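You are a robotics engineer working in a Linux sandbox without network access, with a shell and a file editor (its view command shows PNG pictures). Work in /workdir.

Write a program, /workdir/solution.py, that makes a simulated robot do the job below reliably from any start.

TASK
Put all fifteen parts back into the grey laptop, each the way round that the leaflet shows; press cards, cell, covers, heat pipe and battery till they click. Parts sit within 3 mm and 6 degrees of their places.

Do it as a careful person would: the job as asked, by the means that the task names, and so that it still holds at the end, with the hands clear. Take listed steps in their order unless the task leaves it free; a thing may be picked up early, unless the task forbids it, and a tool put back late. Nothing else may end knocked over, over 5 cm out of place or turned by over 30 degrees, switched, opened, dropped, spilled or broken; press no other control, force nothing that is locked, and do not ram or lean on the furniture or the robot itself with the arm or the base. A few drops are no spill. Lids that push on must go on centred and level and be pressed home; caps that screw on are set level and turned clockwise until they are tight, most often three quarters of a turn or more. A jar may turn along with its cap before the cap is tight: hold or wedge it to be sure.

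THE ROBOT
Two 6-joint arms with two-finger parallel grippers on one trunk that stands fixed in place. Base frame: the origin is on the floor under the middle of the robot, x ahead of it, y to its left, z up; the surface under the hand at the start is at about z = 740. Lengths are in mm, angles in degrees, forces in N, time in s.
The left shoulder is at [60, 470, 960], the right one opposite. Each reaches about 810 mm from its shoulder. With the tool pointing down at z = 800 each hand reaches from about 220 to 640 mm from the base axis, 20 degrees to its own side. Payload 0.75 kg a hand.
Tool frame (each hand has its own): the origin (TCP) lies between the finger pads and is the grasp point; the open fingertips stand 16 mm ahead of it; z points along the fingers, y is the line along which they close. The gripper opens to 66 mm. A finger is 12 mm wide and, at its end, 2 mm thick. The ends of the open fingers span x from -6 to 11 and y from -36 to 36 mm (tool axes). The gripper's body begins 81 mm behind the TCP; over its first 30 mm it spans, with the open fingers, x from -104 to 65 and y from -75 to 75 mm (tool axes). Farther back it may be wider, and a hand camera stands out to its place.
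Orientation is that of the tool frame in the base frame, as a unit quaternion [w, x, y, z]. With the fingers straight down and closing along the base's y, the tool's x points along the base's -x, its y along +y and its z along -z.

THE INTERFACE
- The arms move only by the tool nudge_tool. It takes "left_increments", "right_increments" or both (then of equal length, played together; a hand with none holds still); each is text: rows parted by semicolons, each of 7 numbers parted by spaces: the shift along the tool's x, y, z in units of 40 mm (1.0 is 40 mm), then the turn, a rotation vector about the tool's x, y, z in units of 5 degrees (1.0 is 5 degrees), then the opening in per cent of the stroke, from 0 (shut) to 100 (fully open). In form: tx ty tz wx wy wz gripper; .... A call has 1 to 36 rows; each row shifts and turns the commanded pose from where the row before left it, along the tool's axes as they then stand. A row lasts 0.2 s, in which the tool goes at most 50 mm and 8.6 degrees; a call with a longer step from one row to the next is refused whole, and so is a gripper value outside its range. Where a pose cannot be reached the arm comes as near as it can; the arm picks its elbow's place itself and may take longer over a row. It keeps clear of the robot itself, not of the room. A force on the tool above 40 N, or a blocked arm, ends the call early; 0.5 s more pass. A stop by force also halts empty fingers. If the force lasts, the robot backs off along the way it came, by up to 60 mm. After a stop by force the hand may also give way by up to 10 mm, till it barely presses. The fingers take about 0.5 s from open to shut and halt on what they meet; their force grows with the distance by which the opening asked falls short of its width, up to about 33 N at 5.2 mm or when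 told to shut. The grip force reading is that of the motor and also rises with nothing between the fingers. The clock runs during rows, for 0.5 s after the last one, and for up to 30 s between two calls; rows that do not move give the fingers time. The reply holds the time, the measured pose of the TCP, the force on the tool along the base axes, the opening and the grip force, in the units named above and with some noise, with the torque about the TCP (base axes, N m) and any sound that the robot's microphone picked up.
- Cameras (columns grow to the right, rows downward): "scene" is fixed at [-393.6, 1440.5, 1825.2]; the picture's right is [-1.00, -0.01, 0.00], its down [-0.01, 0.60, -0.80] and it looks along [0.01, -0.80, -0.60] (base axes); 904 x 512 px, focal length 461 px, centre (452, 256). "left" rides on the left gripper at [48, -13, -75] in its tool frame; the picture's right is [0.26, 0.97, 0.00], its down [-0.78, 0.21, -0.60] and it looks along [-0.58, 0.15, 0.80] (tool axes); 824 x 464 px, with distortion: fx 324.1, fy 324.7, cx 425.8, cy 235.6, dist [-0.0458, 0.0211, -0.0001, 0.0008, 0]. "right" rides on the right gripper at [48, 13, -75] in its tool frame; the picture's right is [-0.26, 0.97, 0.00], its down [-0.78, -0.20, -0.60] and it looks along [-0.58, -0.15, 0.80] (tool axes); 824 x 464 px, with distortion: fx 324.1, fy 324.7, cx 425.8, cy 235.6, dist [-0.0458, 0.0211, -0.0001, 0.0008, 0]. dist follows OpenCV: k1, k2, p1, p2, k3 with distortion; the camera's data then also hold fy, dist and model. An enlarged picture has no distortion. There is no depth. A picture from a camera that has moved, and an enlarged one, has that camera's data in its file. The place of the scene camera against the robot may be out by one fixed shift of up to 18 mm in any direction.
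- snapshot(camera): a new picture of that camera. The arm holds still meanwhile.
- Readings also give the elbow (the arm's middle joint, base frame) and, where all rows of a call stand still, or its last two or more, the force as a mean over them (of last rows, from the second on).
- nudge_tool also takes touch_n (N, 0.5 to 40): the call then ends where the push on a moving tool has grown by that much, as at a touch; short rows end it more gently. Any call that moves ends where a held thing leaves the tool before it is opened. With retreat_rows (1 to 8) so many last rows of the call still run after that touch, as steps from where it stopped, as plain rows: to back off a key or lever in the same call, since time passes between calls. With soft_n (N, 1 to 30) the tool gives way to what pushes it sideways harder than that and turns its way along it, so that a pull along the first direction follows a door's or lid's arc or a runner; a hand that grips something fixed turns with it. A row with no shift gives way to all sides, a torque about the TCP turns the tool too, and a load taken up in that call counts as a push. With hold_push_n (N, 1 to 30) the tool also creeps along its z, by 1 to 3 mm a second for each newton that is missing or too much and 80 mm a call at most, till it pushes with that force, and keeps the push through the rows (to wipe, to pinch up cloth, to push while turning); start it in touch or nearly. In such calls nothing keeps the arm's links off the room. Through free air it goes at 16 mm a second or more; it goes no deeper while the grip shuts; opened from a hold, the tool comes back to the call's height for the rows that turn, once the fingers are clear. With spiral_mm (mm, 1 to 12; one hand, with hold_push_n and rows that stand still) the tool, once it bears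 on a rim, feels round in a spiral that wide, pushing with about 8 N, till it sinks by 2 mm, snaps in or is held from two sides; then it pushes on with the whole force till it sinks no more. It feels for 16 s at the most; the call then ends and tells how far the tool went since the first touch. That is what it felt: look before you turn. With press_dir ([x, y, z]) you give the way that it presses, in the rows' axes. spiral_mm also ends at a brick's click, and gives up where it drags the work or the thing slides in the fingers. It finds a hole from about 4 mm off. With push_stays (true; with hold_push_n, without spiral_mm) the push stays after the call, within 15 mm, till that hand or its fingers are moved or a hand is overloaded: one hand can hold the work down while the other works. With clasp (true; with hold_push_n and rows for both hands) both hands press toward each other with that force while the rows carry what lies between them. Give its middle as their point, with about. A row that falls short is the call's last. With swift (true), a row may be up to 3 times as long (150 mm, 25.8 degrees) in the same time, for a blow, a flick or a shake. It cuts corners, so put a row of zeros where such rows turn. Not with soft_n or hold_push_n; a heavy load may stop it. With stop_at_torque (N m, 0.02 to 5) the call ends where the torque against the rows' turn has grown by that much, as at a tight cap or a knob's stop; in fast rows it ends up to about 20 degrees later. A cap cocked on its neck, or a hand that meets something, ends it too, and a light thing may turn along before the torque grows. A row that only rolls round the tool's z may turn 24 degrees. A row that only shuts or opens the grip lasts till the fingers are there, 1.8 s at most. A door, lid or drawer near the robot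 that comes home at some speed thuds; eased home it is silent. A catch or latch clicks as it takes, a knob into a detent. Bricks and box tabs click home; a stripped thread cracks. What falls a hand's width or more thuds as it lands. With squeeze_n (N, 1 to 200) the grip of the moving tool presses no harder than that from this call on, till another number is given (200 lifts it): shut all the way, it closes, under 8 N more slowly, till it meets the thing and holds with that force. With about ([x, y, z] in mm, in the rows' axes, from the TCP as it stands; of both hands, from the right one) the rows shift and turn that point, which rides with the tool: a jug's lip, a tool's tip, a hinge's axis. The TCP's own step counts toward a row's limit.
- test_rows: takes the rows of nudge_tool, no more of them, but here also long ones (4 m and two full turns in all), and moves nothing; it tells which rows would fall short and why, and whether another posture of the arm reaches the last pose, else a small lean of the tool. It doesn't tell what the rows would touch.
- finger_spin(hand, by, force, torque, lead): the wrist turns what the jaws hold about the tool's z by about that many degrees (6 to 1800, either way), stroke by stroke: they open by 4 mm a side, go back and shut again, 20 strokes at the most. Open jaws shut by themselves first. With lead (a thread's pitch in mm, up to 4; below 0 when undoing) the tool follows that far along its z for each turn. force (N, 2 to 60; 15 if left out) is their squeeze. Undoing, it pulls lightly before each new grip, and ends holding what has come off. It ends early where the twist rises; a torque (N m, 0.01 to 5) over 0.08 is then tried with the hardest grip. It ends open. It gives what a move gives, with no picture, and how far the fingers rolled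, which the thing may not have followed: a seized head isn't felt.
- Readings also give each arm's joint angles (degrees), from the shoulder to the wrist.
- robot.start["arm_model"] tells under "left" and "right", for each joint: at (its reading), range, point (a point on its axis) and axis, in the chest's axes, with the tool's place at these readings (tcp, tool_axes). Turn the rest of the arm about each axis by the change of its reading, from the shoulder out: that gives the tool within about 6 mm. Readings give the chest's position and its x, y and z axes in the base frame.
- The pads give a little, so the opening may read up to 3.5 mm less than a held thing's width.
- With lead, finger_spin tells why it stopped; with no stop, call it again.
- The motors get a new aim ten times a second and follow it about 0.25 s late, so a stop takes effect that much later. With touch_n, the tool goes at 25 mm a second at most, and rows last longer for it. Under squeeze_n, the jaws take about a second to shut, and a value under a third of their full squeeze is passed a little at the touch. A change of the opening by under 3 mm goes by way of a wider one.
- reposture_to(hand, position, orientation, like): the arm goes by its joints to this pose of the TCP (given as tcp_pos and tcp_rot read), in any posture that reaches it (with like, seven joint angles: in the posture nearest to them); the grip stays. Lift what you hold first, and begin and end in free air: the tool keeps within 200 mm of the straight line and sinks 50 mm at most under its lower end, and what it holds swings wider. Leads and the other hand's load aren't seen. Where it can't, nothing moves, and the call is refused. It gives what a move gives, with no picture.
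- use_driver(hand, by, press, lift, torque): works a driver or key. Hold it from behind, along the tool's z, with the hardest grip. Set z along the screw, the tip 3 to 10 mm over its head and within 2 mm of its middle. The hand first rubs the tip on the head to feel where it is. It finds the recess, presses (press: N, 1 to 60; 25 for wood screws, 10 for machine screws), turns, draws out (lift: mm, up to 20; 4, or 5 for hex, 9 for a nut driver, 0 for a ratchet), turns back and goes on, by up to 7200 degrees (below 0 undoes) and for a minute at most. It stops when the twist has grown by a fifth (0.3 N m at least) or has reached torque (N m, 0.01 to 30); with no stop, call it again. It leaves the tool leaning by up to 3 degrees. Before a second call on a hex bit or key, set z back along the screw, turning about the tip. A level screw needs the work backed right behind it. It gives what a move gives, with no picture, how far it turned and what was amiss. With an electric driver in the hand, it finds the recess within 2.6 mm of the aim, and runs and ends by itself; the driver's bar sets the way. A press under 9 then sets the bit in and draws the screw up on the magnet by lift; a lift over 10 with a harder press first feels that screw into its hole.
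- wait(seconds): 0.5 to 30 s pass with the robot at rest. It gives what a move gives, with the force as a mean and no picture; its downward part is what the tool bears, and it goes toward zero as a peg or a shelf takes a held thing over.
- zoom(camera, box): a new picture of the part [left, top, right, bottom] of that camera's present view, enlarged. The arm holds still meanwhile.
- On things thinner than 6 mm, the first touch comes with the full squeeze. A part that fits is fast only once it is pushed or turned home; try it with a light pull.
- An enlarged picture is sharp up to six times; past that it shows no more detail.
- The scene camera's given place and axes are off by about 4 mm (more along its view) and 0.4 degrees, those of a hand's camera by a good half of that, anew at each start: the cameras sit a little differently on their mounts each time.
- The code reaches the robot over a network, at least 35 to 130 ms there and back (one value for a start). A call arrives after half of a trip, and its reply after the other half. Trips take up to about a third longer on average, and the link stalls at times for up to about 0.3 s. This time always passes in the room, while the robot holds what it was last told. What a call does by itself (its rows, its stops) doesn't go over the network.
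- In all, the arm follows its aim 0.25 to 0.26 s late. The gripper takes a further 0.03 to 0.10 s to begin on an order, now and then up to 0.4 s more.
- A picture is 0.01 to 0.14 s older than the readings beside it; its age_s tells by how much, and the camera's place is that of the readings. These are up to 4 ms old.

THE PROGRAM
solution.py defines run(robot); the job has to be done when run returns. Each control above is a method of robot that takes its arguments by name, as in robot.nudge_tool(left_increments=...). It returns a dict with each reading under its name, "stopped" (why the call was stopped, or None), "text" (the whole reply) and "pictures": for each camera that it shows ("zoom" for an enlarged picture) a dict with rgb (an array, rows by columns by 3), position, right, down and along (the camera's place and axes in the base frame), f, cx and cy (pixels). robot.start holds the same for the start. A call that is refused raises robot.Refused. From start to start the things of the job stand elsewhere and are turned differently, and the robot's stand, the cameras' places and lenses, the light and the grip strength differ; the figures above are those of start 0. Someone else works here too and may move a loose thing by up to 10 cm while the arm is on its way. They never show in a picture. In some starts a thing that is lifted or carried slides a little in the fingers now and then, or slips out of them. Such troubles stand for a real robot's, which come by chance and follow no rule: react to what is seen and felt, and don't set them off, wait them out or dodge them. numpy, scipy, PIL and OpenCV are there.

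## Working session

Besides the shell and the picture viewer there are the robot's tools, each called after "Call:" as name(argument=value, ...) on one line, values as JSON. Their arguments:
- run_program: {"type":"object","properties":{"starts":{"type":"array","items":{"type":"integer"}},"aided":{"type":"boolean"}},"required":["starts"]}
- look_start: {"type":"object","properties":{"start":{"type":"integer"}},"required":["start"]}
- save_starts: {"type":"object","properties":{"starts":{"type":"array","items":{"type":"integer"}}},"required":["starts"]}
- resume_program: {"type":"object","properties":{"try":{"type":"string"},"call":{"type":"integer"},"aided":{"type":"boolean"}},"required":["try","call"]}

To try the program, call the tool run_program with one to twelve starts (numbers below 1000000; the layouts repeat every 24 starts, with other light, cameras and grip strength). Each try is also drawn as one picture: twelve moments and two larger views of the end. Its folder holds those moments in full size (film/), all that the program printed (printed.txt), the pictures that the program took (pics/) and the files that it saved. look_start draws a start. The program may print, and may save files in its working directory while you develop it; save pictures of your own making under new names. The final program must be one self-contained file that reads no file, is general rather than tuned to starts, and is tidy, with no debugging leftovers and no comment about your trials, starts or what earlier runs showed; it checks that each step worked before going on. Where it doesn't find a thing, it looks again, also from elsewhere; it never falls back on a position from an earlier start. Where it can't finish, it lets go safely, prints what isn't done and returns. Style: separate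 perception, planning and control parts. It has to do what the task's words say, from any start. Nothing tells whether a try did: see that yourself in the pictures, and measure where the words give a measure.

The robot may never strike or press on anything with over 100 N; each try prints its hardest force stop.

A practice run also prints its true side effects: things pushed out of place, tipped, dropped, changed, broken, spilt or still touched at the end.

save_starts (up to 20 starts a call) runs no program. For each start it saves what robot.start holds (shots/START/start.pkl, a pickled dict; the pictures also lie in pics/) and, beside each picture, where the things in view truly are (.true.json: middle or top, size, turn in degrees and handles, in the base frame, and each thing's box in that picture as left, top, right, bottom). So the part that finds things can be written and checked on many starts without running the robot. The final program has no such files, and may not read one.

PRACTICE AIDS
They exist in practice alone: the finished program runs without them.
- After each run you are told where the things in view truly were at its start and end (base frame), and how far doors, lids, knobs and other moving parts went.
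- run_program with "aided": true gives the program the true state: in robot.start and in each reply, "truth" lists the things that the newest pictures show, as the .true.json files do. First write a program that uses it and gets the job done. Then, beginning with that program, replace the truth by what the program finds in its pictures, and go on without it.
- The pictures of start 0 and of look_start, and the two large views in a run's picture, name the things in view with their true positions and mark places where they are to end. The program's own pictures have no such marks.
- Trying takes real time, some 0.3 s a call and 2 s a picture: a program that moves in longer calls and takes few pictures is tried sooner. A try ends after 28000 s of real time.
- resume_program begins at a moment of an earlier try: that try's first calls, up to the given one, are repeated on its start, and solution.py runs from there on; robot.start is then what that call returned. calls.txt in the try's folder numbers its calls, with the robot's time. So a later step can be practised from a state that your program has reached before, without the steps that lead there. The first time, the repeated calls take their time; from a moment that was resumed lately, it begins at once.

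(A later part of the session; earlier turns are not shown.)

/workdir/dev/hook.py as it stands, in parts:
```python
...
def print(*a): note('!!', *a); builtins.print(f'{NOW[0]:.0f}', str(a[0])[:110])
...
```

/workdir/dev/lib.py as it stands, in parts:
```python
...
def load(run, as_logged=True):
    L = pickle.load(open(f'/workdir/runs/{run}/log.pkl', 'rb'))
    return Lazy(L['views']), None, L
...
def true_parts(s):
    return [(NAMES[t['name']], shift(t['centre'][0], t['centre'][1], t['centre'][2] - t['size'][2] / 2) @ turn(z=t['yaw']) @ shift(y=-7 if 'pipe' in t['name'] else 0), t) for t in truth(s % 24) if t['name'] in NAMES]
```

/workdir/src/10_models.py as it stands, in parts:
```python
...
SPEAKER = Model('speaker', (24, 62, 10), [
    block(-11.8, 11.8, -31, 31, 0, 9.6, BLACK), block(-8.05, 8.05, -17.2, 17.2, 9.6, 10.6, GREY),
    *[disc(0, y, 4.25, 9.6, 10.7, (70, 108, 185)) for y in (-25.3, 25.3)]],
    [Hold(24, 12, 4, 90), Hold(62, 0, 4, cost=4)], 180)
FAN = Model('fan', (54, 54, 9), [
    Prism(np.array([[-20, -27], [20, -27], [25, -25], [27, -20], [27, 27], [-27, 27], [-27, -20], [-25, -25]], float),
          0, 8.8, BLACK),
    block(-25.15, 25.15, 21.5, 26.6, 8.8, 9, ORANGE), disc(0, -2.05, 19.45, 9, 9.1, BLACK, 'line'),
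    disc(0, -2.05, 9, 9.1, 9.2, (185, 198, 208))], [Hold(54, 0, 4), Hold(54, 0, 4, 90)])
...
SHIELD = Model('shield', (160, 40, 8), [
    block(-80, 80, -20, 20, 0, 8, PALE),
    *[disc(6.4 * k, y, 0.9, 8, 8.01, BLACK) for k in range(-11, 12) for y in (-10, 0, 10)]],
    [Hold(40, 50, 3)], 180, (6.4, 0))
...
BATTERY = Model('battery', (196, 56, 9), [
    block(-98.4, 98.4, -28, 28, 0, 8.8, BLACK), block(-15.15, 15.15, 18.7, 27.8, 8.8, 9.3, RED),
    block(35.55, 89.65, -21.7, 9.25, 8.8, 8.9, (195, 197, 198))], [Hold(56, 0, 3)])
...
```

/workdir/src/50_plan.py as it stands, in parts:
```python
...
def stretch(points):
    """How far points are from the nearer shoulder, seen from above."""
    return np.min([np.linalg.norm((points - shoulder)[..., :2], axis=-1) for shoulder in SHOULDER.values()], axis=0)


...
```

```bash
cd /workdir; cat src/40_scene.py; grep -n "bay 13" runs/017_start47/notes.txt; awk '/== bay 13/{c++} c==1' runs/017_start47/notes.txt | cut -c1-170 | head -90
```

```text
# ---------------------------------------------------------------- perception: the scene

TABLE, BOARD, LAPTOP_LEVEL, PEDESTAL = 740.0, 745.0, 751.3, 752.0
WORKPLACE = (590, 330)    # how far to the side of the laptop, and before or behind it, a part of it may lie
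TRUSTED = 0.55            # the share of its edges from which a thing counts as seen
LEAFLET_HALF, LEAFLET_RISE, LEAFLET_LEAN = 213.0, 257.0, 153.0


@dataclass(eq=False)
class Part:
    model: Model
    pose: np.ndarray


def backing(model, sighting):
    """How well the edges in a picture bear out a sighting; not at all if too little of the part is in view."""
    return sighting.support * (sighting.length > 0.45 * min(sum(model.size[:2]), 150) and tilt_of(sighting.pose) < 50)


def trusted(model, sighting):
    if backing(model, sighting) < TRUSTED:
        raise Trouble(f'the {model.name} is not where it should be')
    return sighting.pose


def merit(view, model, sighting):
    """How well a sighting matches the model in shape and colour: a true one comes to 0.5 or more."""
    return backing(model, sighting) - colour_error(view, model.prisms, sighting.pose)


def twin_turns(model):
    """The turns after which a part's outline looks the same though the part does not."""
    return np.arange(0, model.period or 1, 360 if model is HEAT_PIPE else 90 if model.size[0] == model.size[1] else 180)


def fit_part(view, model, guess, spread, reach):
    """Like fit; a pattern on the part can hold a fit some steps off, so the next steps are tried as well."""
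    best = fit(view, model.prisms, guess, spread, reach)
    for way in (-1, 1) if model.repeat and best.support > 0.5 else ():
        step = shift(*np.multiply(way, model.repeat))
        while backing(model, other := fit(view, model.prisms, best.pose @ step, spread, 1.5)) > best.support + 0.015:
            best = other
    return best


def search(view, model, plane, extent, count):
    """The things on a plane that look most like a part, as (merit, sighting)."""
    turns, reach = twin_turns(model), float(np.clip(model.radius / 5, 4, 18))
    spread, found = (7, 7, 4, 3, 3, 5) if model.period else (3, 3, 3, 1, 1, 1), []
    for guess in candidates(view, model, plane, extent, model.period / len(turns) / 2, count):
        sightings = [fit_part(view, model, guess, spread, reach)]
        if sightings[0].support > 0.3:
            sightings += [fit_part(view, model, guess @ turn(z=angle), spread, reach) for angle in turns[1:]]
            sightings += [fit_part(view, model, rough.pose, (4, 4, 4, 5, 5, 2), 5)
                          for rough in sightings if model.period and 0.45 < rough.support < 0.85]
        found.append(max(((merit(view, model, s), s) for s in sightings), key=lambda pair: pair[0]))
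    return found


def sight(view, model, guess, doubt):
    """Measure a part that lies within about doubt (mm) of the guess and is seldom tilted from it."""
    def near(start, within):
        swing = min(5.0, 1 + np.degrees(within / model.radius))
        steady = fit_part(view, model, start, (within, within, min(within, 3), 0.7, 0.7, swing), 2.5 * within)
        if not model.period or steady.support > 0.93:
            return steady
        tilted = fit_part(view, model, steady.pose, (2, 2, 3, 5, 5, swing), 5)
        return tilted if backing(model, tilted) > backing(model, steady) + 0.06 else steady

    best = near(guess, doubt)
    if backing(model, best) < 0.8 and doubt > 2:
        others = [near(start, 2.5) for start in candidates(view, model, guess, (4 * doubt, 4 * doubt), 15, 2)]
        best = max([best] + others, key=lambda sighting: backing(model, sighting) + 0.05 * (sighting is best))
    return best


def sight_held(view, model, held):
    """Measure a part in the hand, where it can only have slid and swung between the pads."""
    closing, best = np.abs(held[1, :3]), Sighting(view.tool @ held)
    for slide, swing in ((1.5, 2.0), (6.0, 10.0)):
        spread = np.r_[slide - (slide - 0.7) * closing, 1.2 + swing * closing] if model.period else (slide, 0.5, 1, 1, 1, 1)
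        seen = fit_part(view, model, view.tool @ held, spread, 3 * slide)
        if backing(model, seen) > backing(model, best) + 0.1:
            best = seen
        if backing(model, best) > 0.8:
            break
    return best


def identify(view, model, guess):
    """The pose of a part near the guess, whichever way round it lies, or None."""
    sightings = [sight(view, model, guess @ turn(z=angle), 5) for angle in twin_turns(model)]
    value, best = max(((merit(view, model, s), s) for s in sightings), key=lambda pair: pair[0])
    return best.pose if value > 0.5 else None


def overlap(a, b):
    """Whether the middle of either part lies within the other."""
    return any((np.abs(apply(inv(one.pose), other.pose[:3, 3])[:2]) < np.array(one.model.size[:2]) / 2).all()
               for one, other in ((a, b), (b, a)))


def find_laptop(view, around, prisms=LAPTOP.prisms, extent=(200, 200), swing=25, covers=()):
    model = Model('laptop', LAPTOP.size, prisms)
    guesses = candidates(view, model, around, extent, swing, 3) or [around]
    return max((fit(view, prisms, guess, (20, 20, 20, 5, 5, 5), 10, covers) for guess in guesses),
               key=lambda sighting: sighting.support)


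def find_leaflet(views, world_laptop):
    """The pose of the middle of the leaflet's lower edge: a pale sheet that leans back behind the laptop."""
    across, up = np.linspace(-LEAFLET_HALF, LEAFLET_HALF, 20), np.linspace(20, 120, 8)
    slope = np.array([0, LEAFLET_LEAN, LEAFLET_RISE]) / math.hypot(LEAFLET_LEAN, LEAFLET_RISE)
    inside = [[x, 0, 0] + 8 * slope for x in across]
    outside = [[x, -12, 0] for x in across]
    for way, height in itertools.product((-1, 1), up):
        inside.append([way * (LEAFLET_HALF - 8), 0, 0] + height * slope)
        outside.append([way * (LEAFLET_HALF + 12), 0, 0] + height * slope)
    feet = np.array([[x, y, TABLE - LAPTOP_LEVEL] for x in range(-160, 161, 5) for y in range(150, 281, 5)])
    scores = np.zeros(len(feet))
    for view in views:
        least, most = view.image.min(2), view.image.max(2)
        pale = np.where(view.hidden, np.nan, least / (most + 5) * np.minimum(least / 110, 1)).astype(np.float32)
        a, b = (sample(pale, view.pixels(world_laptop, feet[:, None] + points), beyond=(np.nan,))
                for points in (inside, outside))
        scores += np.nansum(a - b, axis=1)
    return world_laptop @ shift(*feet[cv2.blur(scores.reshape(65, -1), (3, 3)).argmax()])


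def surroundings_of(world_laptop, world_leaflet):
    """The corners of the blocks to keep clear of behind the laptop: its neighbours, and the leaflet in steps."""
    steps = [block(-LEAFLET_HALF - 6, LEAFLET_HALF + 6, share * LEAFLET_LEAN - 6, 200,
                   0, (share + 0.03) * LEAFLET_RISE, WHITE) for share in np.arange(0, 1, 0.03)]
    return ([apply(world_laptop, prism.corners()) for prism in NEIGHBOURS]
            + [apply(world_leaflet, step.corners()) for step in steps])


class Scene:
    """What is known of the laptop, the parts in it and the parts that are still loose."""

    def __init__(self, laptop):
        self.laptop = laptop
        self.surroundings = surroundings_of(self.level, self.level @ shift(0, 175, TABLE - LAPTOP_LEVEL))
        self.loose, self.seated = [], {}    # seated: for each filled bay, the part's pose in the laptop's frame

    @property
    def level(self):
        """The laptop's pose on the level table; the measured one carries the errors of the arm that saw it."""
        return shift(*self.laptop[:2, 3], LAPTOP_LEVEL) @ turn(z=yaw_of(self.laptop))

    def settled(self, measured):
        """A part's measured pose as it counts for planning."""
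        if self.in_laptop(measured[:3, 3]):
            return self.level @ inv(self.laptop) @ measured
        return shift(*measured[:2, 3], np.clip(measured[2, 3] + 2, TABLE, PEDESTAL)) @ turn(z=yaw_of(measured))

    def laptop_prisms(self):
        return LAPTOP.prisms + [prism.moved(lying) for bay, lying in self.seated.items() for prism in bay.model.prisms]

    def missing(self, model):
        """How many parts of a kind are neither seated nor known to lie somewhere."""
        return (sum(bay.model is model and bay not in self.seated for bay in BAYS)
                - sum(part.model is model for part in self.loose))

    def wanted(self):
        """The kinds of part that are missing."""
        return [model for model in dict.fromkeys(bay.model for bay in BAYS) if self.missing(model) > 0]

    def in_laptop(self, position):
        return (np.abs(apply(inv(self.laptop), position)[:2]) < np.array(LAPTOP.size[:2]) / 2).all()

    def covers(self):
        return [(part.model, part.pose) for part in self.loose if self.in_laptop(part.pose[:3, 3])]

    def track_laptop(self, view, covers):
        """Measure the laptop anew in a close picture."""
        seen = fit(view, self.laptop_prisms(), self.level, (3, 3, 2, 0.5, 0.5, 0.8), 9, covers + self.covers())
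        unmoved = norm(seen.pose[:3, 3] - self.laptop[:3, 3]) < 3
        if seen.support < (0.75 * TRUSTED if unmoved else TRUSTED) or seen.length < 60:
            raise Trouble('the laptop is not where it should be')
        self.laptop = seen.pose

    def discover(self, views, models):
        """Add the missing parts of these kinds that the pictures show."""
        found = []
        for view, model in itertools.product(views, models):
            eye, ahead = view.camera[:3, 3], view.camera[:3, :3] @ np.linalg.inv(view.lens) @ [412, 230, 1]
            middle = eye + ahead * (BOARD - eye[2]) / ahead[2]
            plane = shift(*middle[:2], BOARD + 2) @ turn(z=np.degrees(np.arctan2(view.camera[1, 0], view.camera[0, 0])))
            reach = np.minimum(norm(middle - eye) / view.lens[0, 0] * np.array([412, 260]), 450)
            for value, sighting in search(view, model, plane, reach, 2 + 2 * self.missing(model)):
                place = np.abs(apply(inv(self.laptop), sighting.pose[:3, 3])[:2])
                if value > 0.58 and sighting.length > 0.9 * sum(model.size[:2]) and (place < WORKPLACE).all():
                    found.append((value * sighting.length ** 0.25, Part(model, self.settled(sighting.pose))))
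        taken = [Part(bay.model, self.laptop @ lying) for bay, lying in self.seated.items()]
        for _, part in sorted(found, key=lambda pair: -pair[0]):
            if (self.missing(part.model) > 0 and not any(overlap(part, other) for other in self.loose)
                    and not any(overlap(part, other) and other.model is part.model for other in taken)):
                self.loose.append(part)
452: 844.7 #532 == bay 13 heat pipe state 14
557:1029.8 #664 == bay 13 heat pipe state 17
 844.7 #532 == bay 13 heat pipe state 14
 844.7 #532 PICK heat pipe [359.  32. 752.] left cost 7.5 pitch 27 spin 0 width 10 at [-23.   0.   6.]
 849.3 #534     sight 169 0.84 344 [-0.36  1.   -1.43] [-0.59  0.38 -0.45] at [359.   32.8 750.6] tilt 0.7
 850.8 #536     sight 170 0.91 200 [ 0.13 -0.18 -0.28] [0.63 0.76 0.23] at [359.2  32.6 750.3] tilt 1.1
 852.1 #537     creep 1 [ 1.4 -2.8  5.   0.5 -0.7 -0.1] -> [ 0.8 -0.5  3.7  1.1 -0.5 -0. ] 1.4
 853.4 #539     sight 171 0.93 203 [-0.33  0.3   0.25] [-0.06 -0.67 -0.25] at [358.8  32.9 750.5] tilt 0.5
 854.6 #540     creep 1 [ 0.5  1.3 -1.3 -0.6 -0.1 -0.2] -> [-0.9 -0.5 -0.6 -1.2  0.3 -0.1] 1.6
 857.7 #543     inhand 172 0.92 129 [-0.24 -1.   -0.58] [0.27 0.89 0.2 ] at [359.4  30.9 775.9] tilt 1.4
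 857.7 #543   held gap 9.6 tip in part [[-28.6, 0.4, 4.8], [-19.7, 0.4, 9.3]] turn [ 0.3  0.3 -0.1]
 861.0 #545     inhand 173 0.98 129 [0.18 0.57 1.37] [-1.14  0.12 -0.02] at [593.9  53.2 778.2] tilt 8.2
 861.0 #545     laptop 173 0.73 1266 [-1.35  0.83 -1.06] [ 0.27 -0.24  0.  ] z 750.2
 861.0 #545   land at [ 0.   76.73  5.08] 10
 862.6 #547     inhand 174 0.96 128 [ 0.08  0.05 -0.02] [ 0.07 -0.36  0.15] at [600.7  52.7 764. ] tilt 11.2
 862.6 #547     laptop 174 0.79 894 [ 0.05  0.21 -0.05] [ 0.22 -0.16 -0.  ] z 750.2
 862.6 #547     off [1.67 5.88 7.58] [ 0.88 -0.83  0.63]
 871.5 #555     creep 8 [-3.2  1.  -2.1  0.7  0.5 -0.5] -> [-0.3 -0.2  0.8  0.8  1.1  0.1] 0.9
 872.7 #557     inhand 175 0.82 131 [-1.02 -0.85 -1.2 ] [-1.51  1.03 -0.52] at [596.2  53.3 756.1] tilt 9.9
 872.7 #557     laptop 175 0.82 713 [-0.28 -0.06  0.32] [ 0.21 -0.33 -0.  ] z 750.5
 872.7 #557     off [1.25 0.27 0.24] [-0.31  0.3  -0.62]
 882.9 #566     creep 8 [-0.4  1.8 -0.2 -0.4 -0.1  0.5] -> [-0.5 -0.4 -0.1  0.1  1.1 -0.1] 0.8
 884.1 #568     inhand 176 0.78 134 [-0.01 -0.24 -1.07] [-0.54  0.96  0.18] at [594.4  55.1 754.5] tilt 10.3
 884.1 #568     laptop 176 0.84 679 [ 0.26  0.01 -0.24] [ 0.24 -0.31  0.  ] z 750.2
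 884.1 #568     off [-0.57 -1.99 -0.78] [0.08 1.02 0.13]
 885.9 #569     heard None stopped stopped in row 3 (left hand): the held thing left the tool; the commanded pose is now the measured one nudge_tool
 885.9 #569 !! heat pipe: stopped in row 3 (left hand): the held thing left the tool; the commanded pose is now the measured one
 892.4 #574   discover [177] 1 [('heat pipe', 601, 56, -92)] missing []
 896.1 #576     sight 178 0.91 506 [-1.43  0.7   0.06] [-0.09 -1.28 -0.08] at [599.2  56.2 755.2] tilt 1.1
 896.1 #576     laptop 178 0.82 2374 [ 0.04 -0.56  0.02] [ 0.41 -0.26  0.  ] z 750.3
 900.6 #579     creep 1 [ 1.8 -0.4  3.4 -0.1 -0.4  0.4] -> [-0.1 -0.8  2.2 -0.1 -0.   0.5] 1.3
 904.5 #581   STROKE left [-30.64  25.71   0.  ] went [-30.14  30.93  -5.46   0.9    0.95   0.21] [22.1, -16.3, -7.5]
 906.2 #582 PICK heat pipe [569.  82. 756.] left cost 8.7 pitch 32 spin 0 width 10 at [-9.  0.  7.]
 908.5 #584     sight 179 0.98 152 [ 26.79 -19.77  -1.43] [0.94 0.8  1.82] at [595.4  62.2 754.3] tilt 1.9
 908.5 #584     laptop 179 0.66 1716 [0.42 0.43 0.28] [-0.24 -0.25  0.  ] z 750.5
 911.9 #586     sight 180 0.90 369 [-0.14 -0.1  -0.93] [-1.99 -0.7  -0.18] at [595.2  62.  754.5] tilt 2.3
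 911.9 #586     laptop 180 0.80 3156 [-0.29  0.04 -0.53] [ 0.23 -0.11  0.  ] z 750.0
 916.2 #589     creep 1 [-1.7  3.2 -3.8  0.4  0.6  0.3] -> [-0.4 -0.3  0.4 -0.6  0.3  0.5] 0.5
 920.1 #591   STROKE left [-30.64  25.71   0.  ] went [-28.56  37.02  -3.08   1.64  -0.02   0.5 ] [21.0, -11.5, -2.3]
 921.8 #592 PICK heat pipe [565.  88. 755.] left cost 8.5 pitch 32 spin 0 width 10 at [-9.  0.  7.]
 925.7 #594     sight 181 0.96 159 [ 29.14 -25.67  -0.8 ] [1.45 0.68 0.95] at [593.7  62.1 754.7] tilt 2.3
 925.7 #594     laptop 181 0.65 1661 [0.24 0.32 0.93] [-0.22 -0.33  0.  ] z 750.9
 929.0 #596     sight 182 0.91 375 [-0.18  0.17 -0.64] [-1.61 -0.52 -0.33] at [593.5  62.2 754.7] tilt 2.9
 929.0 #596     laptop 182 0.81 3138 [-0.35  0.16 -0.94] [ 0.35 -0.08  0.  ] z 750.0
 932.6 #598     creep 0 [-0.6  0.5  2.1  0.1  0.2  0.2] -> [-0.6  0.5  2.1  0.1  0.2  0.2] 1.3
 936.5 #600   STROKE left [-30.64  25.71   0.  ] went [-30.91  31.63  -4.27   1.46   0.1   -0.22] [22.0, -14.4, -6.3]
 938.1 #601 PICK heat pipe [563.  88. 756.] left cost 8.5 pitch 32 spin 0 width 10 at [-9.  0.  7.]
 942.3 #603     sight 183 0.95 159 [ 30.06 -26.05  -1.11] [1.64 0.58 0.8 ] at [593.   61.9 754.5] tilt 2.8
 942.3 #603     laptop 183 0.64 1671 [ 0.29 -0.08  0.73] [-0.16 -0.29  0.  ] z 750.7
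 945.7 #605     sight 184 0.88 391 [-0.28  0.09 -0.37] [-1.57 -0.83 -0.44] at [592.7  61.9 754.9] tilt 3.0
 945.7 #605     laptop 184 0.80 3156 [-0.47 -0.05 -0.68] [ 0.36 -0.23  0.  ] z 750.0
 950.1 #608     creep 1 [-0.4  1.3 -1.7 -0.1  0.2  0.2] -> [-0.5  1.1 -1.4 -0.1  0.2  0.2] 1.4
 954.0 #610   STROKE left [-30.64  25.71   0.  ] went [-25.28  36.09  -3.11   1.58  -0.72   0.17] [20.9, -11.7, -3.1]
 955.6 #611 PICK heat pipe [562.  88. 756.] left cost 8.4 pitch 32 spin 0 width 10 at [-9.  0.  7.]
 959.7 #613     sight 185 0.23 195 [22.05 17.55 -5.21] [ -0.06   0.12 -10.88] at [584.1 105.2 750.5] tilt 3.5
 959.7 #613 !! heat pipe: the heat pipe is no longer where it was
 959.7 #613 == FAILED 13
 959.7 #613 == bay 14 battery state 15
 959.7 #613 PICK battery [339. 392. 743.] left cost 0.0 pitch 14 spin 0 width 56 at [2. 0. 4.]
 963.7 #615     sight 186 0.98 532 [-1.82  2.46  0.69] [ 6.99 -0.36  0.06] at [337.6 394.2 743.2] tilt 7.0
 963.7 #615     sight 186 0.63 608 [-2.22  3.13 -0.64] [-6.8  -0.03 -0.22] at [337.2 394.9 741.9] tilt 6.8
 965.7 #617     sight 187 0.94 446 [-0.13  0.15  0.6 ] [ 0.11  0.03 -0.19] at [337.5 394.3 743.8] tilt 7.1
 968.1 #619     creep 2 [ 0.4 -0.8  7.1  0.1 -1.3 -0.5] -> [-1.  -0.4 -3.3 -0.3  0.8  0.4] 1.4
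 969.5 #621     sight 188 0.93 410 [-0.06  0.06  0.19] [-0.09 -0.06  0.1 ] at [337.4 394.4 744. ] tilt 7.0
 970.8 #622     creep 1 [ 4.7 -1.6  2.3 -0.4 -0.8  0.6] -> [-1.  -0.1  0.   1.5  0.1 -1.4] 1.3
 973.9 #625     inhand 189 0.98 406 [-0.11 -0.15 -0.02] [ 0.11  0.2  -1.85] at [338.4 394.5 767.4] tilt 7.0
 973.9 #625   held gap 55.7 tip in part [[-3.0, 0.0, 2.7], [6.6, 0.4, 5.4]] turn [-0.4 -1.5  1.8]
 978.2 #627     inhand 190 0.88 406 [-0.03  0.02  0.05] [-0.12  0.07  0.07] at [445.7  61.2 765.7] tilt 1.1
 978.2 #627     laptop 190 0.79 709 [0.95 0.43 0.55] [0.66 0.12 0.  ] z 750.6
 978.2 #627   land at [  0.  -70.    2.6] 0
 979.6 #629     inhand 191 0.96 404 [ 0.17 -0.01  0.19] [ 0.1  -0.19 -0.11] at [451.6  54.5 760.6] tilt 0.8
 979.6 #629     laptop 191 0.76 915 [ 0.22  0.1  -0.95] [1.18 0.76 0.  ] z 749.6
 979.6 #629     off [1.45 1.26 9.77] [-0.39 -0.96 -0.66]
 986.4 #635     creep 6 [ 0.1  0.4 -2.3  0.6 -0.7  0.7] -> [-0.  -0.2  0.9  0.3 -1.3 -0.1] 0.7
 987.6 #637     inhand 192 0.97 404 [-0.2  -0.12 -0.52] [ 0.31 -1.37  0.28] at [451.   55.7 754.5] tilt 1.0
 987.6 #637     laptop 192 0.79 721 [-0.2   0.01  0.5 ] [0.77 0.52 0.  ] z 750.2
 987.6 #637     off [0.63 0.68 2.66] [-0.3  -1.45  0.64]
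 987.6 #637   landed [0.63 0.68 2.66] [-0.3  -1.45  0.64] 
 992.0 #640     sight 193 0.89 504 [-0.4  -0.17  1.57] [-0.35 -0.16 -0.37] at [449.9  56.2 753.4] tilt 0.6
 992.0 #640     laptop 193 0.78 1619 [ 0.12 -0.24  0.25] [ 0.59  0.17 -0.  ] z 750.4
 992.0 #640   LIES battery [ 0.22 -0.51  1.11] [-0.17  0.2  -0.15] 
 996.5 #643     creep 1 [-1.4  1.3 -1.6  0.3  0.2  0.2] -> [ 0.2  0.1 -0.1  0.1  0.   0.1] 0.2
 997.8 #644     heard snap stopped None nudge_tool
 998.8 #645     lean 0 [  1.85 -69.8   14.2 ] [1.1, -0.5, 6.6]
1002.1 #648     sight 194 0.85 480 [ 0.14 -0.1  -0.88] [-0.1  -0.13 -0.01] at [450.1  56.1 752.5] tilt 0.4
1002.1 #648     laptop 194 0.77 1638 [-0.31 -0.14  0.01] [0.57 0.06 0.  ] z 750.4
1002.1 #648   LIES battery [-0.11  0.45 -0.92] [-0.08 -0.02 -0.07] latched
1002.1 #648 == done 14
1002.1 #648 == bay 0 speaker state 16
1002.1 #648 !! speaker: the speaker or its bay is out of reach
1007.2 #650   discover [195] 2 [('speaker', 837, 473, 168)] missing ['heat pipe']
1007.2 #650 !! speaker: the speaker or its bay is out of reach
```

```bash
cd /workdir; head -30 runs/017_start47/notes.txt | cut -c1-420; for r in runs/017_*; do echo == $r; grep -E "!!" $r/notes.txt | grep -v "fingers missed" | cut -c1-150 | head -8; done
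```

```text
  58.9 #32 calibrated [546.86  28.61 749.55] [0.98 0.39 0.7  0.96 0.35 0.66 0.61 0.9  0.32] [array([ 1.72,  0.62, -0.53, -4.92, -0.01,  1.47]), array([ 0.03,  0.2 , -0.17, -0.05, -0.14, -1.77])]
  58.9 #32 leaflet [-20. 230.]
  58.9 #32   discover [0, 1, 2, 3, 4, 8, 9, 10, 11] 1 [('heat pipe', 359, 32, -89)] missing ['speaker', 'touchpad', 'fan', 'memory module', 'port board', 'wireless card', 'clock cell', 'drive card', 'shield', 'heat spreader', 'battery']
  58.9 #32   discover [5, 6, 7, 12, 13, 14] 11 [('shield', 367, -355, -42), ('heat spreader', 553, 296, -91), ('fan', 755, -313, -29), ('memory module', 465, -330, -91), ('touchpad', 470, 407, -90), ('memory module', 462, -225, -87), ('speaker', 350, -204, -87), ('fan', 435, 279, -93), ('speaker', 771, 443, 168), ('wireless card', 621, 271, -89), ('drive card', 552, 410, -87), ('battery', 339, 392, -85), ('port board
  58.9 #32 == haul state 0
  93.1 #34     laptop 15 0.90 237 [-0.2   0.06  1.59] [-0.08  0.02  0.  ] z 751.1
  94.8 #36     laptop 16 0.83 200 [-0.16  3.47  0.33] [-0.   -0.21 -0.  ] z 751.5
  96.1 #37     creep 1 [ 0.3  3.2 -2.9  0.  -0.3 -0.1] -> [-1.2 -0.7  0.6 -1.   0.   0.2] 1.5
  98.8 #39     creep 1 [-2.5  1.6 -1.2 -0.1  0.1  0. ] -> [-0.7  1.   0.4  0.1  0.1  0.5] 1.3
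 103.7 #42   HAUL left 2 [-25.  28.   0.   0.   0.   0.] went [-23.11  27.22   0.53  -0.4   -0.6   -0.17] gap 2.6
 114.7 #46   refound laptop True [-24.47  21.93  -2.1 ] -0.9
 114.7 #46 == bay 0 speaker state 1
 120.6 #48     sight 18 0.14 309 [30.04 13.03  0.26] [-0.04 -0.22 -0.15] at [800.5 455.7 740.3] tilt 0.2
 120.6 #48 !! speaker: the speaker is no longer where it was
 130.4 #51   discover [19] 1 [('speaker', 839, 474, 168)] missing []
 130.4 #51 !! speaker: the speaker or its bay is out of reach
 133.4 #53   discover [20] 1 [('speaker', 837, 473, 169)] missing []
 133.4 #53 !! speaker: the speaker or its bay is out of reach
 136.2 #55   discover [21] 1 [('speaker', 837, 473, 169)] missing []
 136.2 #55 !! speaker: the speaker or its bay is out of reach
 138.9 #57   discover [22] 1 [('speaker', 837, 473, 169)] missing []
 138.9 #57 !! speaker: the speaker or its bay is out of reach
 141.6 #59   discover [23] 1 [('speaker', 837, 473, 169)] missing []
 141.6 #59 !! speaker: the speaker or its bay is out of reach
 144.3 #61   discover [24] 1 [('speaker', 837, 473, 169)] missing []
 144.3 #61 !! speaker: the speaker or its bay is out of reach
 146.9 #63   discover [25] 1 [('speaker', 837, 473, 168)] missing []
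 146.9 #63 !! speaker: the speaker or its bay is out of reach
 149.5 #65   discover [26] 1 [('speaker', 837, 473, 169)] missing []
 149.5 #65 !! speaker: the speaker or its bay is out of reach
== runs/017_start26
 177.4 #87 !! speaker: stopped in row 12 (right hand): the held thing left the tool; the commanded pose is now the measured one
 323.3 #185 !! fan: stopped in row 23 (right hand): the held thing left the tool; the commanded pose is now the measured one
 544.8 #370 !! wireless card: stopped in row 3 (right hand): the force on the tool passed its limit at 40 N (the readings are from after the stop); th
 819.4 #580 !! all fifteen parts are fitted
== runs/017_start28
 103.6 #41 !! drawing the laptop nearer: stopped in row 4 (left hand): the held thing left the tool; the commanded pose is now the measured one
 134.1 #60 !! speaker: stopped in row 11 (left hand): the held thing left the tool; the commanded pose is now the measured one
1307.2 #828 !! clock cell: the clock cell or its bay is out of reach
1314.6 #834 !! clock cell: the clock cell or its bay is out of reach
1317.3 #836 !! clock cell: the clock cell or its bay is out of reach
1416.6 #896 !! no drive card is in sight
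1700.2 #1073 !! no touchpad is in sight
1939.9 #1242 !! clock cell: the clock cell or its bay is out of reach
== runs/017_start29
 766.1 #534 !! all fifteen parts are fitted
== runs/017_start36
 818.7 #590 !! all fifteen parts are fitted
== runs/017_start37
 219.0 #118 !! touchpad: stopped in row 9 (left hand): the held thing left the tool; the commanded pose is now the measured one
 413.5 #269 !! memory module: stopped in row 9 (left hand): the held thing left the tool; the commanded pose is now the measured one
 842.2 #626 !! all fifteen parts are fitted
== runs/017_start38
 228.6 #125 !! fan: the fan is no longer where it was
 424.2 #265 !! port board: stopped in row 9 (right hand): the held thing left the tool; the commanded pose is now the measured one
 774.9 #520 !! battery: stopped in row 4 (left hand): the held thing left the tool; the commanded pose is now the measured one
 816.8 #552 !! all fifteen parts are fitted
== runs/017_start40
 441.7 #241 !! no speaker is in sight
 499.3 #292 !! fan: stopped in row 4 (left hand): the held thing left the tool; the commanded pose is now the measured one
 553.1 #329 !! fan: the fan is no longer where it was
1012.9 #695 !! all fifteen parts are fitted
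== runs/017_start41
 720.8 #478 !! all fifteen parts are fitted
== runs/017_start42
 604.2 #469 !! clock cell: stopped in row 4 (left hand): the force on the tool passed its limit at 40 N (the readings are from after the stop); the co
 885.6 #691 !! all fifteen parts are fitted
== runs/017_start45
 798.8 #563 !! all fifteen parts are fitted
== runs/017_start46
 312.9 #180 !! fan: the fan is no longer where it was
 764.4 #520 !! battery: row 2 (row 2: the arm would meet the robot's body; short by 4.0 mm and 0.0 degrees)
 811.6 #551 !! all fifteen parts are fitted
== runs/017_start47
 120.6 #48 !! speaker: the speaker is no longer where it was
 130.4 #51 !! speaker: the speaker or its bay is out of reach
 133.4 #53 !! speaker: the speaker or its bay is out of reach
 136.2 #55 !! speaker: the speaker or its bay is out of reach
 138.9 #57 !! speaker: the speaker or its bay is out of reach
 141.6 #59 !! speaker: the speaker or its bay is out of reach
 144.3 #61 !! speaker: the speaker or its bay is out of reach
 146.9 #63 !! speaker: the speaker or its bay is out of reach
```

```bash
cd /workdir; cat dev/truth.py; cat dev/pl.py; python - <<'E'
import pickle
s=pickle.load(open('/workdir/shots/0/start.pkl','rb'))
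for j in s['arm_model']['left']['joints'] if isinstance(s['arm_model']['left'],dict) and 'joints' in s['arm_model']['left'] else [s['arm_model']['left']]: print(j)
E
```

```text
import json, glob, numpy as np
def truth(s):
    out = {}
    for f in sorted(glob.glob(f'/workdir/shots/{s}/pics/*.true.json')):
        d = json.load(open(f))
        for t in (d if isinstance(d, list) else d['things']): out[(t['name'], tuple(t['centre']))] = t
    return list(out.values())
"pl.py layouts...: the planner alone, from the true places"
exec(open('/workdir/dev/lib.py').read())
from multiprocessing import Pool
cv2.setNumThreads(1)
laps=pickle.load(open('/workdir/dev/laps.pkl','rb'))
LEAF={0:(30,178),16:(81,229),4:(-90,232),18:(-35,185),2:(-85,215),13:(25,220),14:(45,175),22:(-10,220),23:(-25,225),3:(20,230),5:(-15,180),6:(40,205),8:(85,190),1:(65,168),11:(70,230),20:(40,180)}
def pitch_of(T): return np.degrees(np.arcsin(T[2,0]))
class A: side='left'; tool=shift(400,300,900)@facing(180,0)
def scene_for(s):
    L=shift(round((laps[s][0,3]-497)/50)*50+497,round((laps[s][1,3]-30)/50)*50+30,LAPTOP_LEVEL)@turn(z=-90)
    sc=Scene(L); sc.surroundings=surroundings_of(L,L@shift(*LEAF.get(s,(0,200)),-11)); sc.loose=[Part(m,T) for m,T,t in true_parts(s)]; return sc
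def plan(sc, p, b):
    L=sc.level; w=(b.model.name.split()[-1][:4] if 'heat' in b.model.name else b.model.name[:4])+' '
    for leg in range(6):
        E=Errand(sc,p,b); k=E.best_pick([])
        t=best_drag(E,A) if E.badly_placed(k,14+3*leg) else None
        if k.side is None or t:
            if t is None: return w.upper()+'XX'+('' if E.finishes else 'bay')+str(p.pose[:2,3].astype(int))
            w+=f'DRAG{t.side[0]}{p.pose[:2,3].astype(int)}'; p.pose=t.move@p.pose; continue
        put=E.best_put(k.side,k.grasp.part_tool(),k.grasp.hold.width)
        w+=f'{k.side[0]}{pitch_of(k.grasp.part_tool()):.0f}'+(f'w{k.grasp.hold.width}' if k.grasp.hold is not p.model.holds[0] else '')+(f's{k.spin}' if k.spin and p.model.period else '')+(f'/T{tilt_of(put.standing):.0f}' if tilt_of(put.standing)>1 else '')+(f'({k.cost:.0f})' if k.cost>8 else '')
        p.pose=L@put.lying
        if put.final:
            t=best_touch(Errand(sc,p,b),A) if b.clicks else None
            return w+(f' P{t.cost:.0f}' if t and t.cost>10 else '')
        w+='>%.0f,%.0f,%.0f>'%(*put.lying[:2,3],yaw_of(put.lying))
    return w.upper()+'LOOP'
def work(s):
    sc=scene_for(s); line=[]; t0=time.time(); h=best_haul(sc); head=f'{s} {sc.level[:2,3].astype(int)}'
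    if h and not os.environ.get('NOHAUL'): head+=f' haul {h.side[0]} {h.move[:2,3]} at {apply(h.part_tool,TIP).round()} pitch {pitch_of(h.part_tool):.0f} cost {h.cost:.1f}'; sc.laptop=h.move@sc.laptop
    for b in BAYS:
        ps=[p for p in sc.loose if p.model is b.model]
        if not ps: line.append(b.model.name[:4]+' ?'); continue
        side=np.sign(-b.seat[0,3]); p=max(ps,key=lambda p:side*p.pose[1,3])
        line.append(plan(sc,p,b)); sc.loose.remove(p); sc.seated[b]=b.seat
    return head+'\n   '+' | '.join(w for w in line if len(w)>8)+' %.0fs'%(time.time()-t0)
if __name__=='__main__':
    with Pool(2) as pool:
        for r in pool.imap(work,map(int,sys.argv[1:])): print(r,flush=True)
{'at': [11.58, 4.44, 0.0, 101.42, -0.08, 74.7, 11.4], 'range': [[-175.0, 175.0], [-104.0, 70.0], [0.0, 0.0], [2.0, 178.0], [-175.0, 175.0], [-105.0, 126.0], [-175.0, 175.0]], 'point': [[60.0, 470.0, -48.0], [60.0, 470.0, 0.0], [60.0, 470.0, 0.0], [140.9, 453.4, 294.5], [329.4, 414.8, 239.8], [423.6, 395.5, 212.5], [422.6, 395.9, 107.8]], 'axis': [[0.0, 0.0, -1.0], [0.2007, 0.9797, 0.0], [0.0, 0.0, 0.0], [0.2007, 0.9797, 0.0], [-0.9424, 0.193, 0.2733], [0.201, 0.9796, 0.0013], [0.0093, -0.0032, 1.0]], 'slides': [False, False, False, False, False, False, False], 'tcp': [421.8, 396.2, 12.8], 'tool_axes': [[-1.0, 0.0026, 0.0085], [0.0026, 1.0, 0.0032], [-0.0085, 0.0032, -1.0]]}
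```

```bash
cd /workdir; export OMP_NUM_THREADS=1; cat > /tmp/s.py <<'E'
exec(open('/workdir/dev/lib.py').read())
rng=np.random.default_rng(0); tot=[]
for s in range(24):
    try: P=true_parts(s)
    except Exception as e: print(s,e); continue
    far=[(m.name[:5],int(stretch(T[:3,3])),*T[:3,3].astype(int).tolist()) for m,T,t in P if stretch(T[:3,3])>640]
    pr=[]
    for m,T,t in P:
        if m in (SPEAKER,FAN,SHIELD,BATTERY):
            a=rng.uniform(0,6.283,2000); r=rng.uniform(50,100,2000)
            st=stretch(T[:3,3]+np.c_[r*np.cos(a),r*np.sin(a),0*a]); pr.append([(st>x).mean() for x in (715,735,750)])
    tot.append(np.mean(pr,0)); print(s,len(P),far,tot[-1])
print(np.mean(tot,0))
E
python /tmp/s.py; for r in runs/01[34]_*; do grep -H -E "no longer where" $r/notes.txt | cut -c1-120 | head -3; done 2>/dev/null
```

```text
0 15 [('fan', 660, 700, 305, 739)] [0.04 0.01 0.  ]
1 15 [('fan', 662, 698, 292, 739)] [0.04 0.02 0.  ]
2 15 [('speak', 686, 702, 227, 740)] [0.07 0.05 0.03]
3 15 [('fan', 657, 675, 238, 739)] [0.03 0.01 0.  ]
4 15 [('speak', 685, 745, 446, 740), ('port ', 693, 737, -319, 752)] [0.06 0.04 0.02]
5 15 [('speak', 713, 754, 303, 740)] [0.08 0.07 0.06]
6 15 [] [0. 0. 0.]
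7 15 [] [0. 0. 0.]
8 15 [('speak', 688, 686, 184, 740)] [0.07 0.04 0.03]
9 15 [('speak', 647, 656, 218, 740)] [0.02 0.01 0.  ]
10 15 [('speak', 682, 737, 385, 740)] [0.06 0.04 0.02]
11 15 [] [0. 0. 0.]
12 15 [('fan', 660, 714, 381, 739)] [0.04 0.02 0.  ]
13 15 [('port ', 663, 668, -204, 752)] [0. 0. 0.]
14 14 [('fan', 647, 664, 236, 744)] [0.02 0.01 0.  ]
15 15 [] [0.01 0.   0.  ]
16 14 [('fan', 677, 696, 237, 739)] [0.05 0.03 0.02]
17 15 [] [0. 0. 0.]
18 15 [('fan', 710, 713, -190, 739)] [0.08 0.07 0.05]
19 15 [('speak', 685, 675, 168, 740)] [0.06 0.04 0.02]
20 15 [] [0. 0. 0.]
21 15 [('fan', 661, 691, -272, 739)] [0.04 0.02 0.  ]
22 14 [] [0.01 0.   0.  ]
23 15 [('speak', 704, 764, 440, 740), ('fan', 711, 753, -311, 739)] [0.16 0.13 0.1 ]
[0.04 0.03 0.02]
```

```bash
cd /workdir; grep -B22 -A12 "passed its limit" runs/017_start26/notes.txt | cut -c1-170; echo; grep -B14 -A8 "passed its limit" runs/017_start42/notes.txt | cut -c1-170;  grep -B12 -A3 "fingers missed" runs/017_start36/notes.txt runs/017_start42/notes.txt | cut -c26-190
```

```text
 509.7 #347   land at [-80.  -70.    2.4] 0
 511.1 #349     inhand 102 0.92 151 [ 0.01 -0.   -0.02] [ 0.19 -0.13  0.02] at [453.5  10.6 761.5] tilt 0.9
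 511.1 #349     laptop 102 0.76 1200 [ 0.01 -0.04  0.28] [ 0.02 -0.17  0.  ] z 752.4
 511.1 #349     off [1.75 0.91 6.98] [ 0.31 -0.69  0.14]
 511.1 #349     creep 0 [-0.1  0.5 -0.5  0.3  0.1 -0.1] -> [-0.1  0.5 -0.5  0.3  0.1 -0.1] 0.4
 512.5 #351     inhand 103 0.92 151 [-0.02 -0.01 -0.08] [-0.26 -0.15  0.03] at [454.3  11.3 756.9] tilt 0.8
 512.5 #351     laptop 103 0.77 1112 [ 0.08  0.06 -0.19] [-0.02 -0.06  0.  ] z 752.2
 512.5 #351     off [1.18 1.45 2.39] [ 0.41 -0.67  0.1 ]
 512.5 #351   landed [1.18 1.45 2.39] [ 0.41 -0.67  0.1 ] 
 515.7 #354     sight 104 0.96 210 [ 1.2  -1.23  0.94] [-0.09  0.01 -0.15] at [454.   11.2 755.5] tilt 0.1
 515.7 #354     laptop 104 0.80 1557 [ 0.03 -0.01 -0.39] [-0.11 -0.03 -0.  ] z 751.8
 515.7 #354   LIES wireless card [1.06 1.35 1.17] [-0.   -0.03 -0.28] 
 515.7 #354 PICK wireless card [454.  11. 755.] right cost 0.6 pitch 27 spin 0 width 30 at [0. 3. 1.]
 535.1 #359     sight 105 0.93 204 [ 0.08 -1.   -0.44] [-0.   -0.11 -0.19] at [454.1  10.2 754.4] tilt 0.1
 535.1 #359     sight 105 0.83 207 [ 0.1   2.9  -0.51] [-0.    0.25 -0.21] at [454.1  14.1 754.4] tilt 0.3
 535.1 #359     laptop 105 0.80 1230 [-0.17 -0.98 -0.44] [ 0.61 -0.09  0.  ] z 751.4
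 536.4 #361     sight 106 0.95 211 [ 0.18 -0.15 -0.05] [ 0.01 -0.09  0.02] at [454.3  10.1 754.4] tilt 0.2
 536.4 #361     creep 0 [-0.1  0.7 -1.9 -0.4  0.2  0.3] -> [-0.1  0.7 -1.9 -0.4  0.2  0.3] 0.9
 537.8 #363     sight 107 0.97 210 [-0.13 -0.21  0.02] [ 0.04 -0.08 -0.08] at [454.1   9.9 754.4] tilt 0.3
 540.8 #366     creep 3 [ 0.7  0.2  2.4  0.1 -0.4 -0.1] -> [ 1.   3.5  2.3  0.5 -2.6 -0.3] 6.0
 543.6 #369     inhand 108 0.93 178 [ 0.02 -1.21 -0.69] [ 0.9   0.36 -0.01] at [447.8   3.  754.7] tilt 1.9
 543.6 #369   held gap 33.9 tip in part [[-1.2, -2.1, -2.4], [-1.2, 7.0, 1.6]] turn [0.3 3.5 0.2]
 544.8 #370     heard None stopped stopped in row 3 (right hand): the force on the tool passed its limit at 40 N (the readings are from after the stop); the commanded pos
 544.8 #370 !! wireless card: stopped in row 3 (right hand): the force on the tool passed its limit at 40 N (the readings are from after the stop); the commanded pose is 
 550.3 #374   refound laptop True [ -3.07 -10.27  -2.41] 2.8
 554.3 #376     inhand 110 0.94 157 [ 1.22  1.08 -1.63] [1.84 0.59 0.08] at [ 506.6 -123.1  779.3] tilt 2.7
 554.3 #376     laptop 110 0.72 2027 [-2.11 -1.19  2.49] [-0.06 -0.06  0.  ] z 751.4
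 554.3 #376   land at [ 46.35 -15.7    1.95] 0
 555.8 #378     inhand 111 0.92 157 [0.02 0.06 0.02] [0.75 0.75 0.05] at [ 505.2 -126.   756.7] tilt 1.4
 555.8 #378     laptop 111 0.76 1473 [ 0.57 -0.01  0.76] [-0.13  0.19  0.  ] z 752.2
 555.8 #378     off [-0.95  0.91  2.63] [ 0.86  0.97 -0.08]
 561.8 #384     creep 6 [ 0.3  0.1  3.5 -0.7  0.5  0.1] -> [-0.   0.2 -0.9  0.4 -0.4 -0.1] 0.5
 562.9 #385     heard snap stopped None nudge_tool
 562.9 #385   landed [0.09 0.45 1.16] [-0.27 -0.27  0.04] latched
 565.8 #388     sight 112 0.94 189 [0.5  0.21 0.75] [-0.02 -0.13 -0.14] at [ 504.8 -126.8  754.8] tilt 0.2
 565.8 #388     laptop 112 0.73 2075 [ 0.2   0.36 -0.08] [ 0.03 -0.03 -0.  ] z 752.1

 562.0 #426     off [1.87 2.06 7.42] [ 0.17 -0.66  0.5 ]
 571.4 #435     creep 8 [-0.8  1.3 -6.   0.5  0.2 -0.1] -> [1.  1.3 0.2 0.  3.6 0.4] 1.6
 572.6 #437     inhand 120 0.85 31 [ 0.21 -0.09  0.28] [-0.12  0.16  0.02] at [433.9  86.8 758.7] tilt 3.5
 572.6 #437     laptop 120 0.67 1351 [ 0.18 -0.43  0.15] [-0.36 -0.75  0.  ] z 750.7
 572.6 #437     off [2.02 0.43 6.09] [ 3.79  0.03 -0.22]
 581.8 #446     creep 8 [ 0.3  3.2 -6.3  0.2  3.9  0.3] -> [ 0.4  1.1 -3.1  2.8  8.1 -0.4] 1.6
 583.0 #448     inhand 121 0.90 31 [-0.08  0.    0.22] [-0.03  0.04 -0.01] at [435.   86.  762.3] tilt 9.2
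 583.0 #448     laptop 121 0.69 1336 [ 0.01  0.08 -0.  ] [-0.31 -0.62 -0.  ] z 750.7
 583.0 #448     off [2.95 1.58 9.66] [ 8.78 -3.08  0.46]
 592.4 #457     creep 8 [ -3.    3.4 -10.7   3.5   9.2  -0.2] -> [-2.3  1.6 -3.5  3.5  8.3 -0.4] 1.9
 593.5 #459     inhand 122 0.88 31 [-0.04 -0.02  0.07] [-0.04  0.06 -0.02] at [437.3  86.2 762.1] tilt 9.2
 593.5 #459     laptop 122 0.69 1326 [ 0.17  0.13 -0.11] [-0.25 -0.57 -0.  ] z 750.6
 593.5 #459     off [2.82 3.73 9.65] [ 8.47 -3.57  0.47]
 602.7 #468     creep 8 [-1.3  1.4 -3.6  3.4  7.7 -0.5] -> [-0.5  2.3 -4.7  6.2 13.1 -0.5] 2.1
 604.2 #469     heard None stopped stopped in row 4 (left hand): the force on the tool passed its limit at 40 N (the readings are from after the stop); the commanded pose
 604.2 #469 !! clock cell: stopped in row 4 (left hand): the force on the tool passed its limit at 40 N (the readings are from after the stop); the commanded pose is now 
 617.9 #474   refound laptop True [ 1.64  0.23 -2.19] 0.2
 631.2 #477     inhand 124 0.88 31 [-0.03 -0.2   0.82] [-0.12  0.33  0.01] at [437.9  88.1 786.1] tilt 0.8
 631.2 #477     laptop 124 0.72 1695 [-1.74 -0.33  1.77] [-0.33 -0.74  0.  ] z 750.1
 631.2 #477   land at [-14.1  -15.6    1.95] 0
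 632.8 #479     inhand 125 0.89 31 [ 0.18 -0.04  0.76] [-0.13  0.34 -0.01] at [434.9  89.4 759.1] tilt 0.8
 632.8 #479     laptop 125 0.68 1332 [-0.24 -0.24  0.51] [-0.29 -0.85  0.  ] z 750.7
 632.8 #479     off [-0.69  1.51  6.6 ] [-0.06  0.1  -0.42]
 641.0 #487     creep 8 [-0.2 -1.8 -0.5 -0.4 -0.4  0.4] -> [-0.7  1.3 -1.8 -1.   1.1  0.4] 1.0
t- 375.1 #247     sight 81 0.97 493 [-0.1   0.54 -1.33] [-0.01  0.19  0.03] at [521.2  39.6 751.9] tilt 0.6
t- 375.1 #247     laptop 81 0.72 1960 [ 0.09  0.06 -0.26] [-0.34  0.3   0.  ] z 750.0
t- 375.1 #247   LIES memory module [-0.55 -0.09 -1.15] [-0.39  0.03  0.13] latched
t- 375.1 #247 == done 6
t- 375.1 #247 == bay 7 port board state 8
t- 375.1 #247 PICK port board [ 649. -285.  750.] right cost 3.1 pitch 21 spin -12 width 30 at [-3.  0.  1.]
t- 379.9 #249     sight 82 0.91 251 [-2.06 -1.89 -0.42] [ 0.31 -0.27  0.31] at [ 646.6 -286.7  749.9] tilt 0.4
t- 379.9 #249     sight 82 0.43 251 [-1.7  13.04  0.14] [-0.24  0.97  0.55] at [ 647.  -271.7  750.5] tilt 1.0
t- 381.6 #251     sight 83 0.90 252 [-0.11 -0.12 -0.15] [ 0.18 -0.36  0.01] at [ 646.5 -286.8  749.7] tilt 0.8
t- 381.6 #251     creep 0 [ 0.4  1.1  1.6 -0.2 -0.  -0.3] -> [ 0.4  1.1  1.6 -0.2 -0.  -0.3] 1.3
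t- 383.2 #253     sight 84 0.87 252 [0.04 0.19 0.17] [ 0.11 -0.15  0.22] at [ 646.5 -286.6  749.9] tilt 1.0
t- 383.2 #253     creep 0 [-0.3 -1.2 -0.7 -0.1 -0.3  0.4] -> [-0.3 -1.2 -0.7 -0.1 -0.3  0.4] 1.9
t: 385.1 #254 !! port board: the fingers missed the port board
t- 390.6 #258   discover [85] 1 [('port board', 620, -258, -121)] missing []
t- 390.6 #258 PICK port board [ 620. -258.  745.] right cost 1.3 pitch 21 spin 0 width 30 at [-3.  0.  1.]
t- 394.9 #260     sight 86 0.88 245 [-0.07 -0.12 -2.1 ] [ 0.15  0.04 -0.04] at [ 619.6 -258.6  742.8] tilt 0.2
t- 394.9 #260     sight 86 0.34 249 [ 7.75 12.94 -2.15] [-0.12  0.2  -0.04] at [ 627.4 -245.5  742.8] tilt 0.2
t- 396.8 #262     sight 87 0.87 253 [-0.52  0.05 -0.06] [ 0.22 -0.07 -0.07] at [ 619.1 -258.6  742.8] tilt 0.4
t- 399.2 #264     creep 2 [ 2.1 -1.5  0.6 -0.1 -0.7 -0.3] -> [-1.  -0.7  0.2  0.1  0.   0.2] 1.2
t- 400.7 #266     sight 88 0.90 252 [ 0.29 -0.11 -0.13] [ 0.21 -0.15 -0.  ] at [ 619.4 -258.7  742.6] tilt 0.6
t- 404.0 #269     creep 3 [-3.4 -1.5 -7.9 -0.4  0.9 -0. ] -> [-3.3 -1.3 -7.6 -1.4  3.4  0.4] 15.7
t: 405.6 #270 !! port board: the fingers missed the port board
t- 411.0 #274   discover [89] 1 [('port board', 613, -261, -121)] missing []
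t- 411.0 #274 PICK port board [ 613. -261.  745.] right cost 2.1 pitch 14 spin 0 width 30 at [-8.  0.  0.]
t- 415.2 #276     sight 90 0.92 243 [-0.38  0.02 -1.95] [ 0.31  0.31 -0.05] at [ 612.4 -261.3  742.6] tilt 0.4

t- 366.0 #255   landed [-1.09 -0.35  1.81] [0.31 0.05 0.22] 
t- 369.2 #258     sight 74 0.98 492 [ 0.28  0.89 -0.84] [ 0.14 -0.52  0.2 ] at [378.4 155.  752.1] tilt 0.2
t- 369.2 #258     laptop 74 0.78 1215 [ 0.73 -0.06  0.07] [ 0.08  0.48 -0.  ] z 749.6
t- 369.2 #258   LIES memory module [-0.88 -0.51 -0.42] [-0.02 -0.31  0.23] 
t- 369.2 #258 PICK memory module [378. 155. 753.] left cost 2.9 pitch 35 spin 0 width 30 at [24.  0.  2.]
t- 379.2 #261     sight 75 0.97 489 [ 2.04  0.68 -0.93] [ 0.29 -0.91 -0.19] at [380.4 155.7 752.4] tilt 1.2
t- 379.2 #261     sight 75 0.40 488 [ -2.11 -10.66  -1.08] [-0.77  0.49 -0.25] at [376.3 144.3 752.2] tilt 1.1
t- 379.2 #261     laptop 75 0.78 1090 [1.86 0.29 1.48] [ 0.35 -0.46  0.  ] z 751.1
t- 381.0 #263     sight 76 0.96 493 [-0.3   0.13  0.08] [0.15 0.02 0.04] at [380.1 155.8 752.4] tilt 1.3
t- 381.0 #263     creep 0 [-0.5 -0.   0.1 -0.5 -0.2 -0.1] -> [-0.5 -0.   0.1 -0.5 -0.2 -0.1] 0.5
t- 382.3 #265     sight 77 0.95 493 [-0.12  0.24 -0.02] [ 0.05 -0.07 -0.02] at [380.  156.  752.4] tilt 1.3
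t- 382.3 #265     creep 0 [-1.   0.2 -0.3 -0.   0.1 -0.1] -> [-1.   0.2 -0.3 -0.   0.1 -0.1] 1.2
t: 384.0 #266 !! memory module: the fingers missed the memory module
t- 389.4 #270   discover [78] 1 [('memory module', 381, 155, -91)] missing []
t- 389.4 #270 PICK memory module [381. 155. 754.] left cost 2.7 pitch 27 spin 0 width 30 at [3. 0. 1.]
t- 392.4 #272     sight 79 0.98 489 [-0.54  0.78 -1.47] [ 0.03  0.12 -0.1 ] at [380.1 155.7 752.4] tilt 1.7
```

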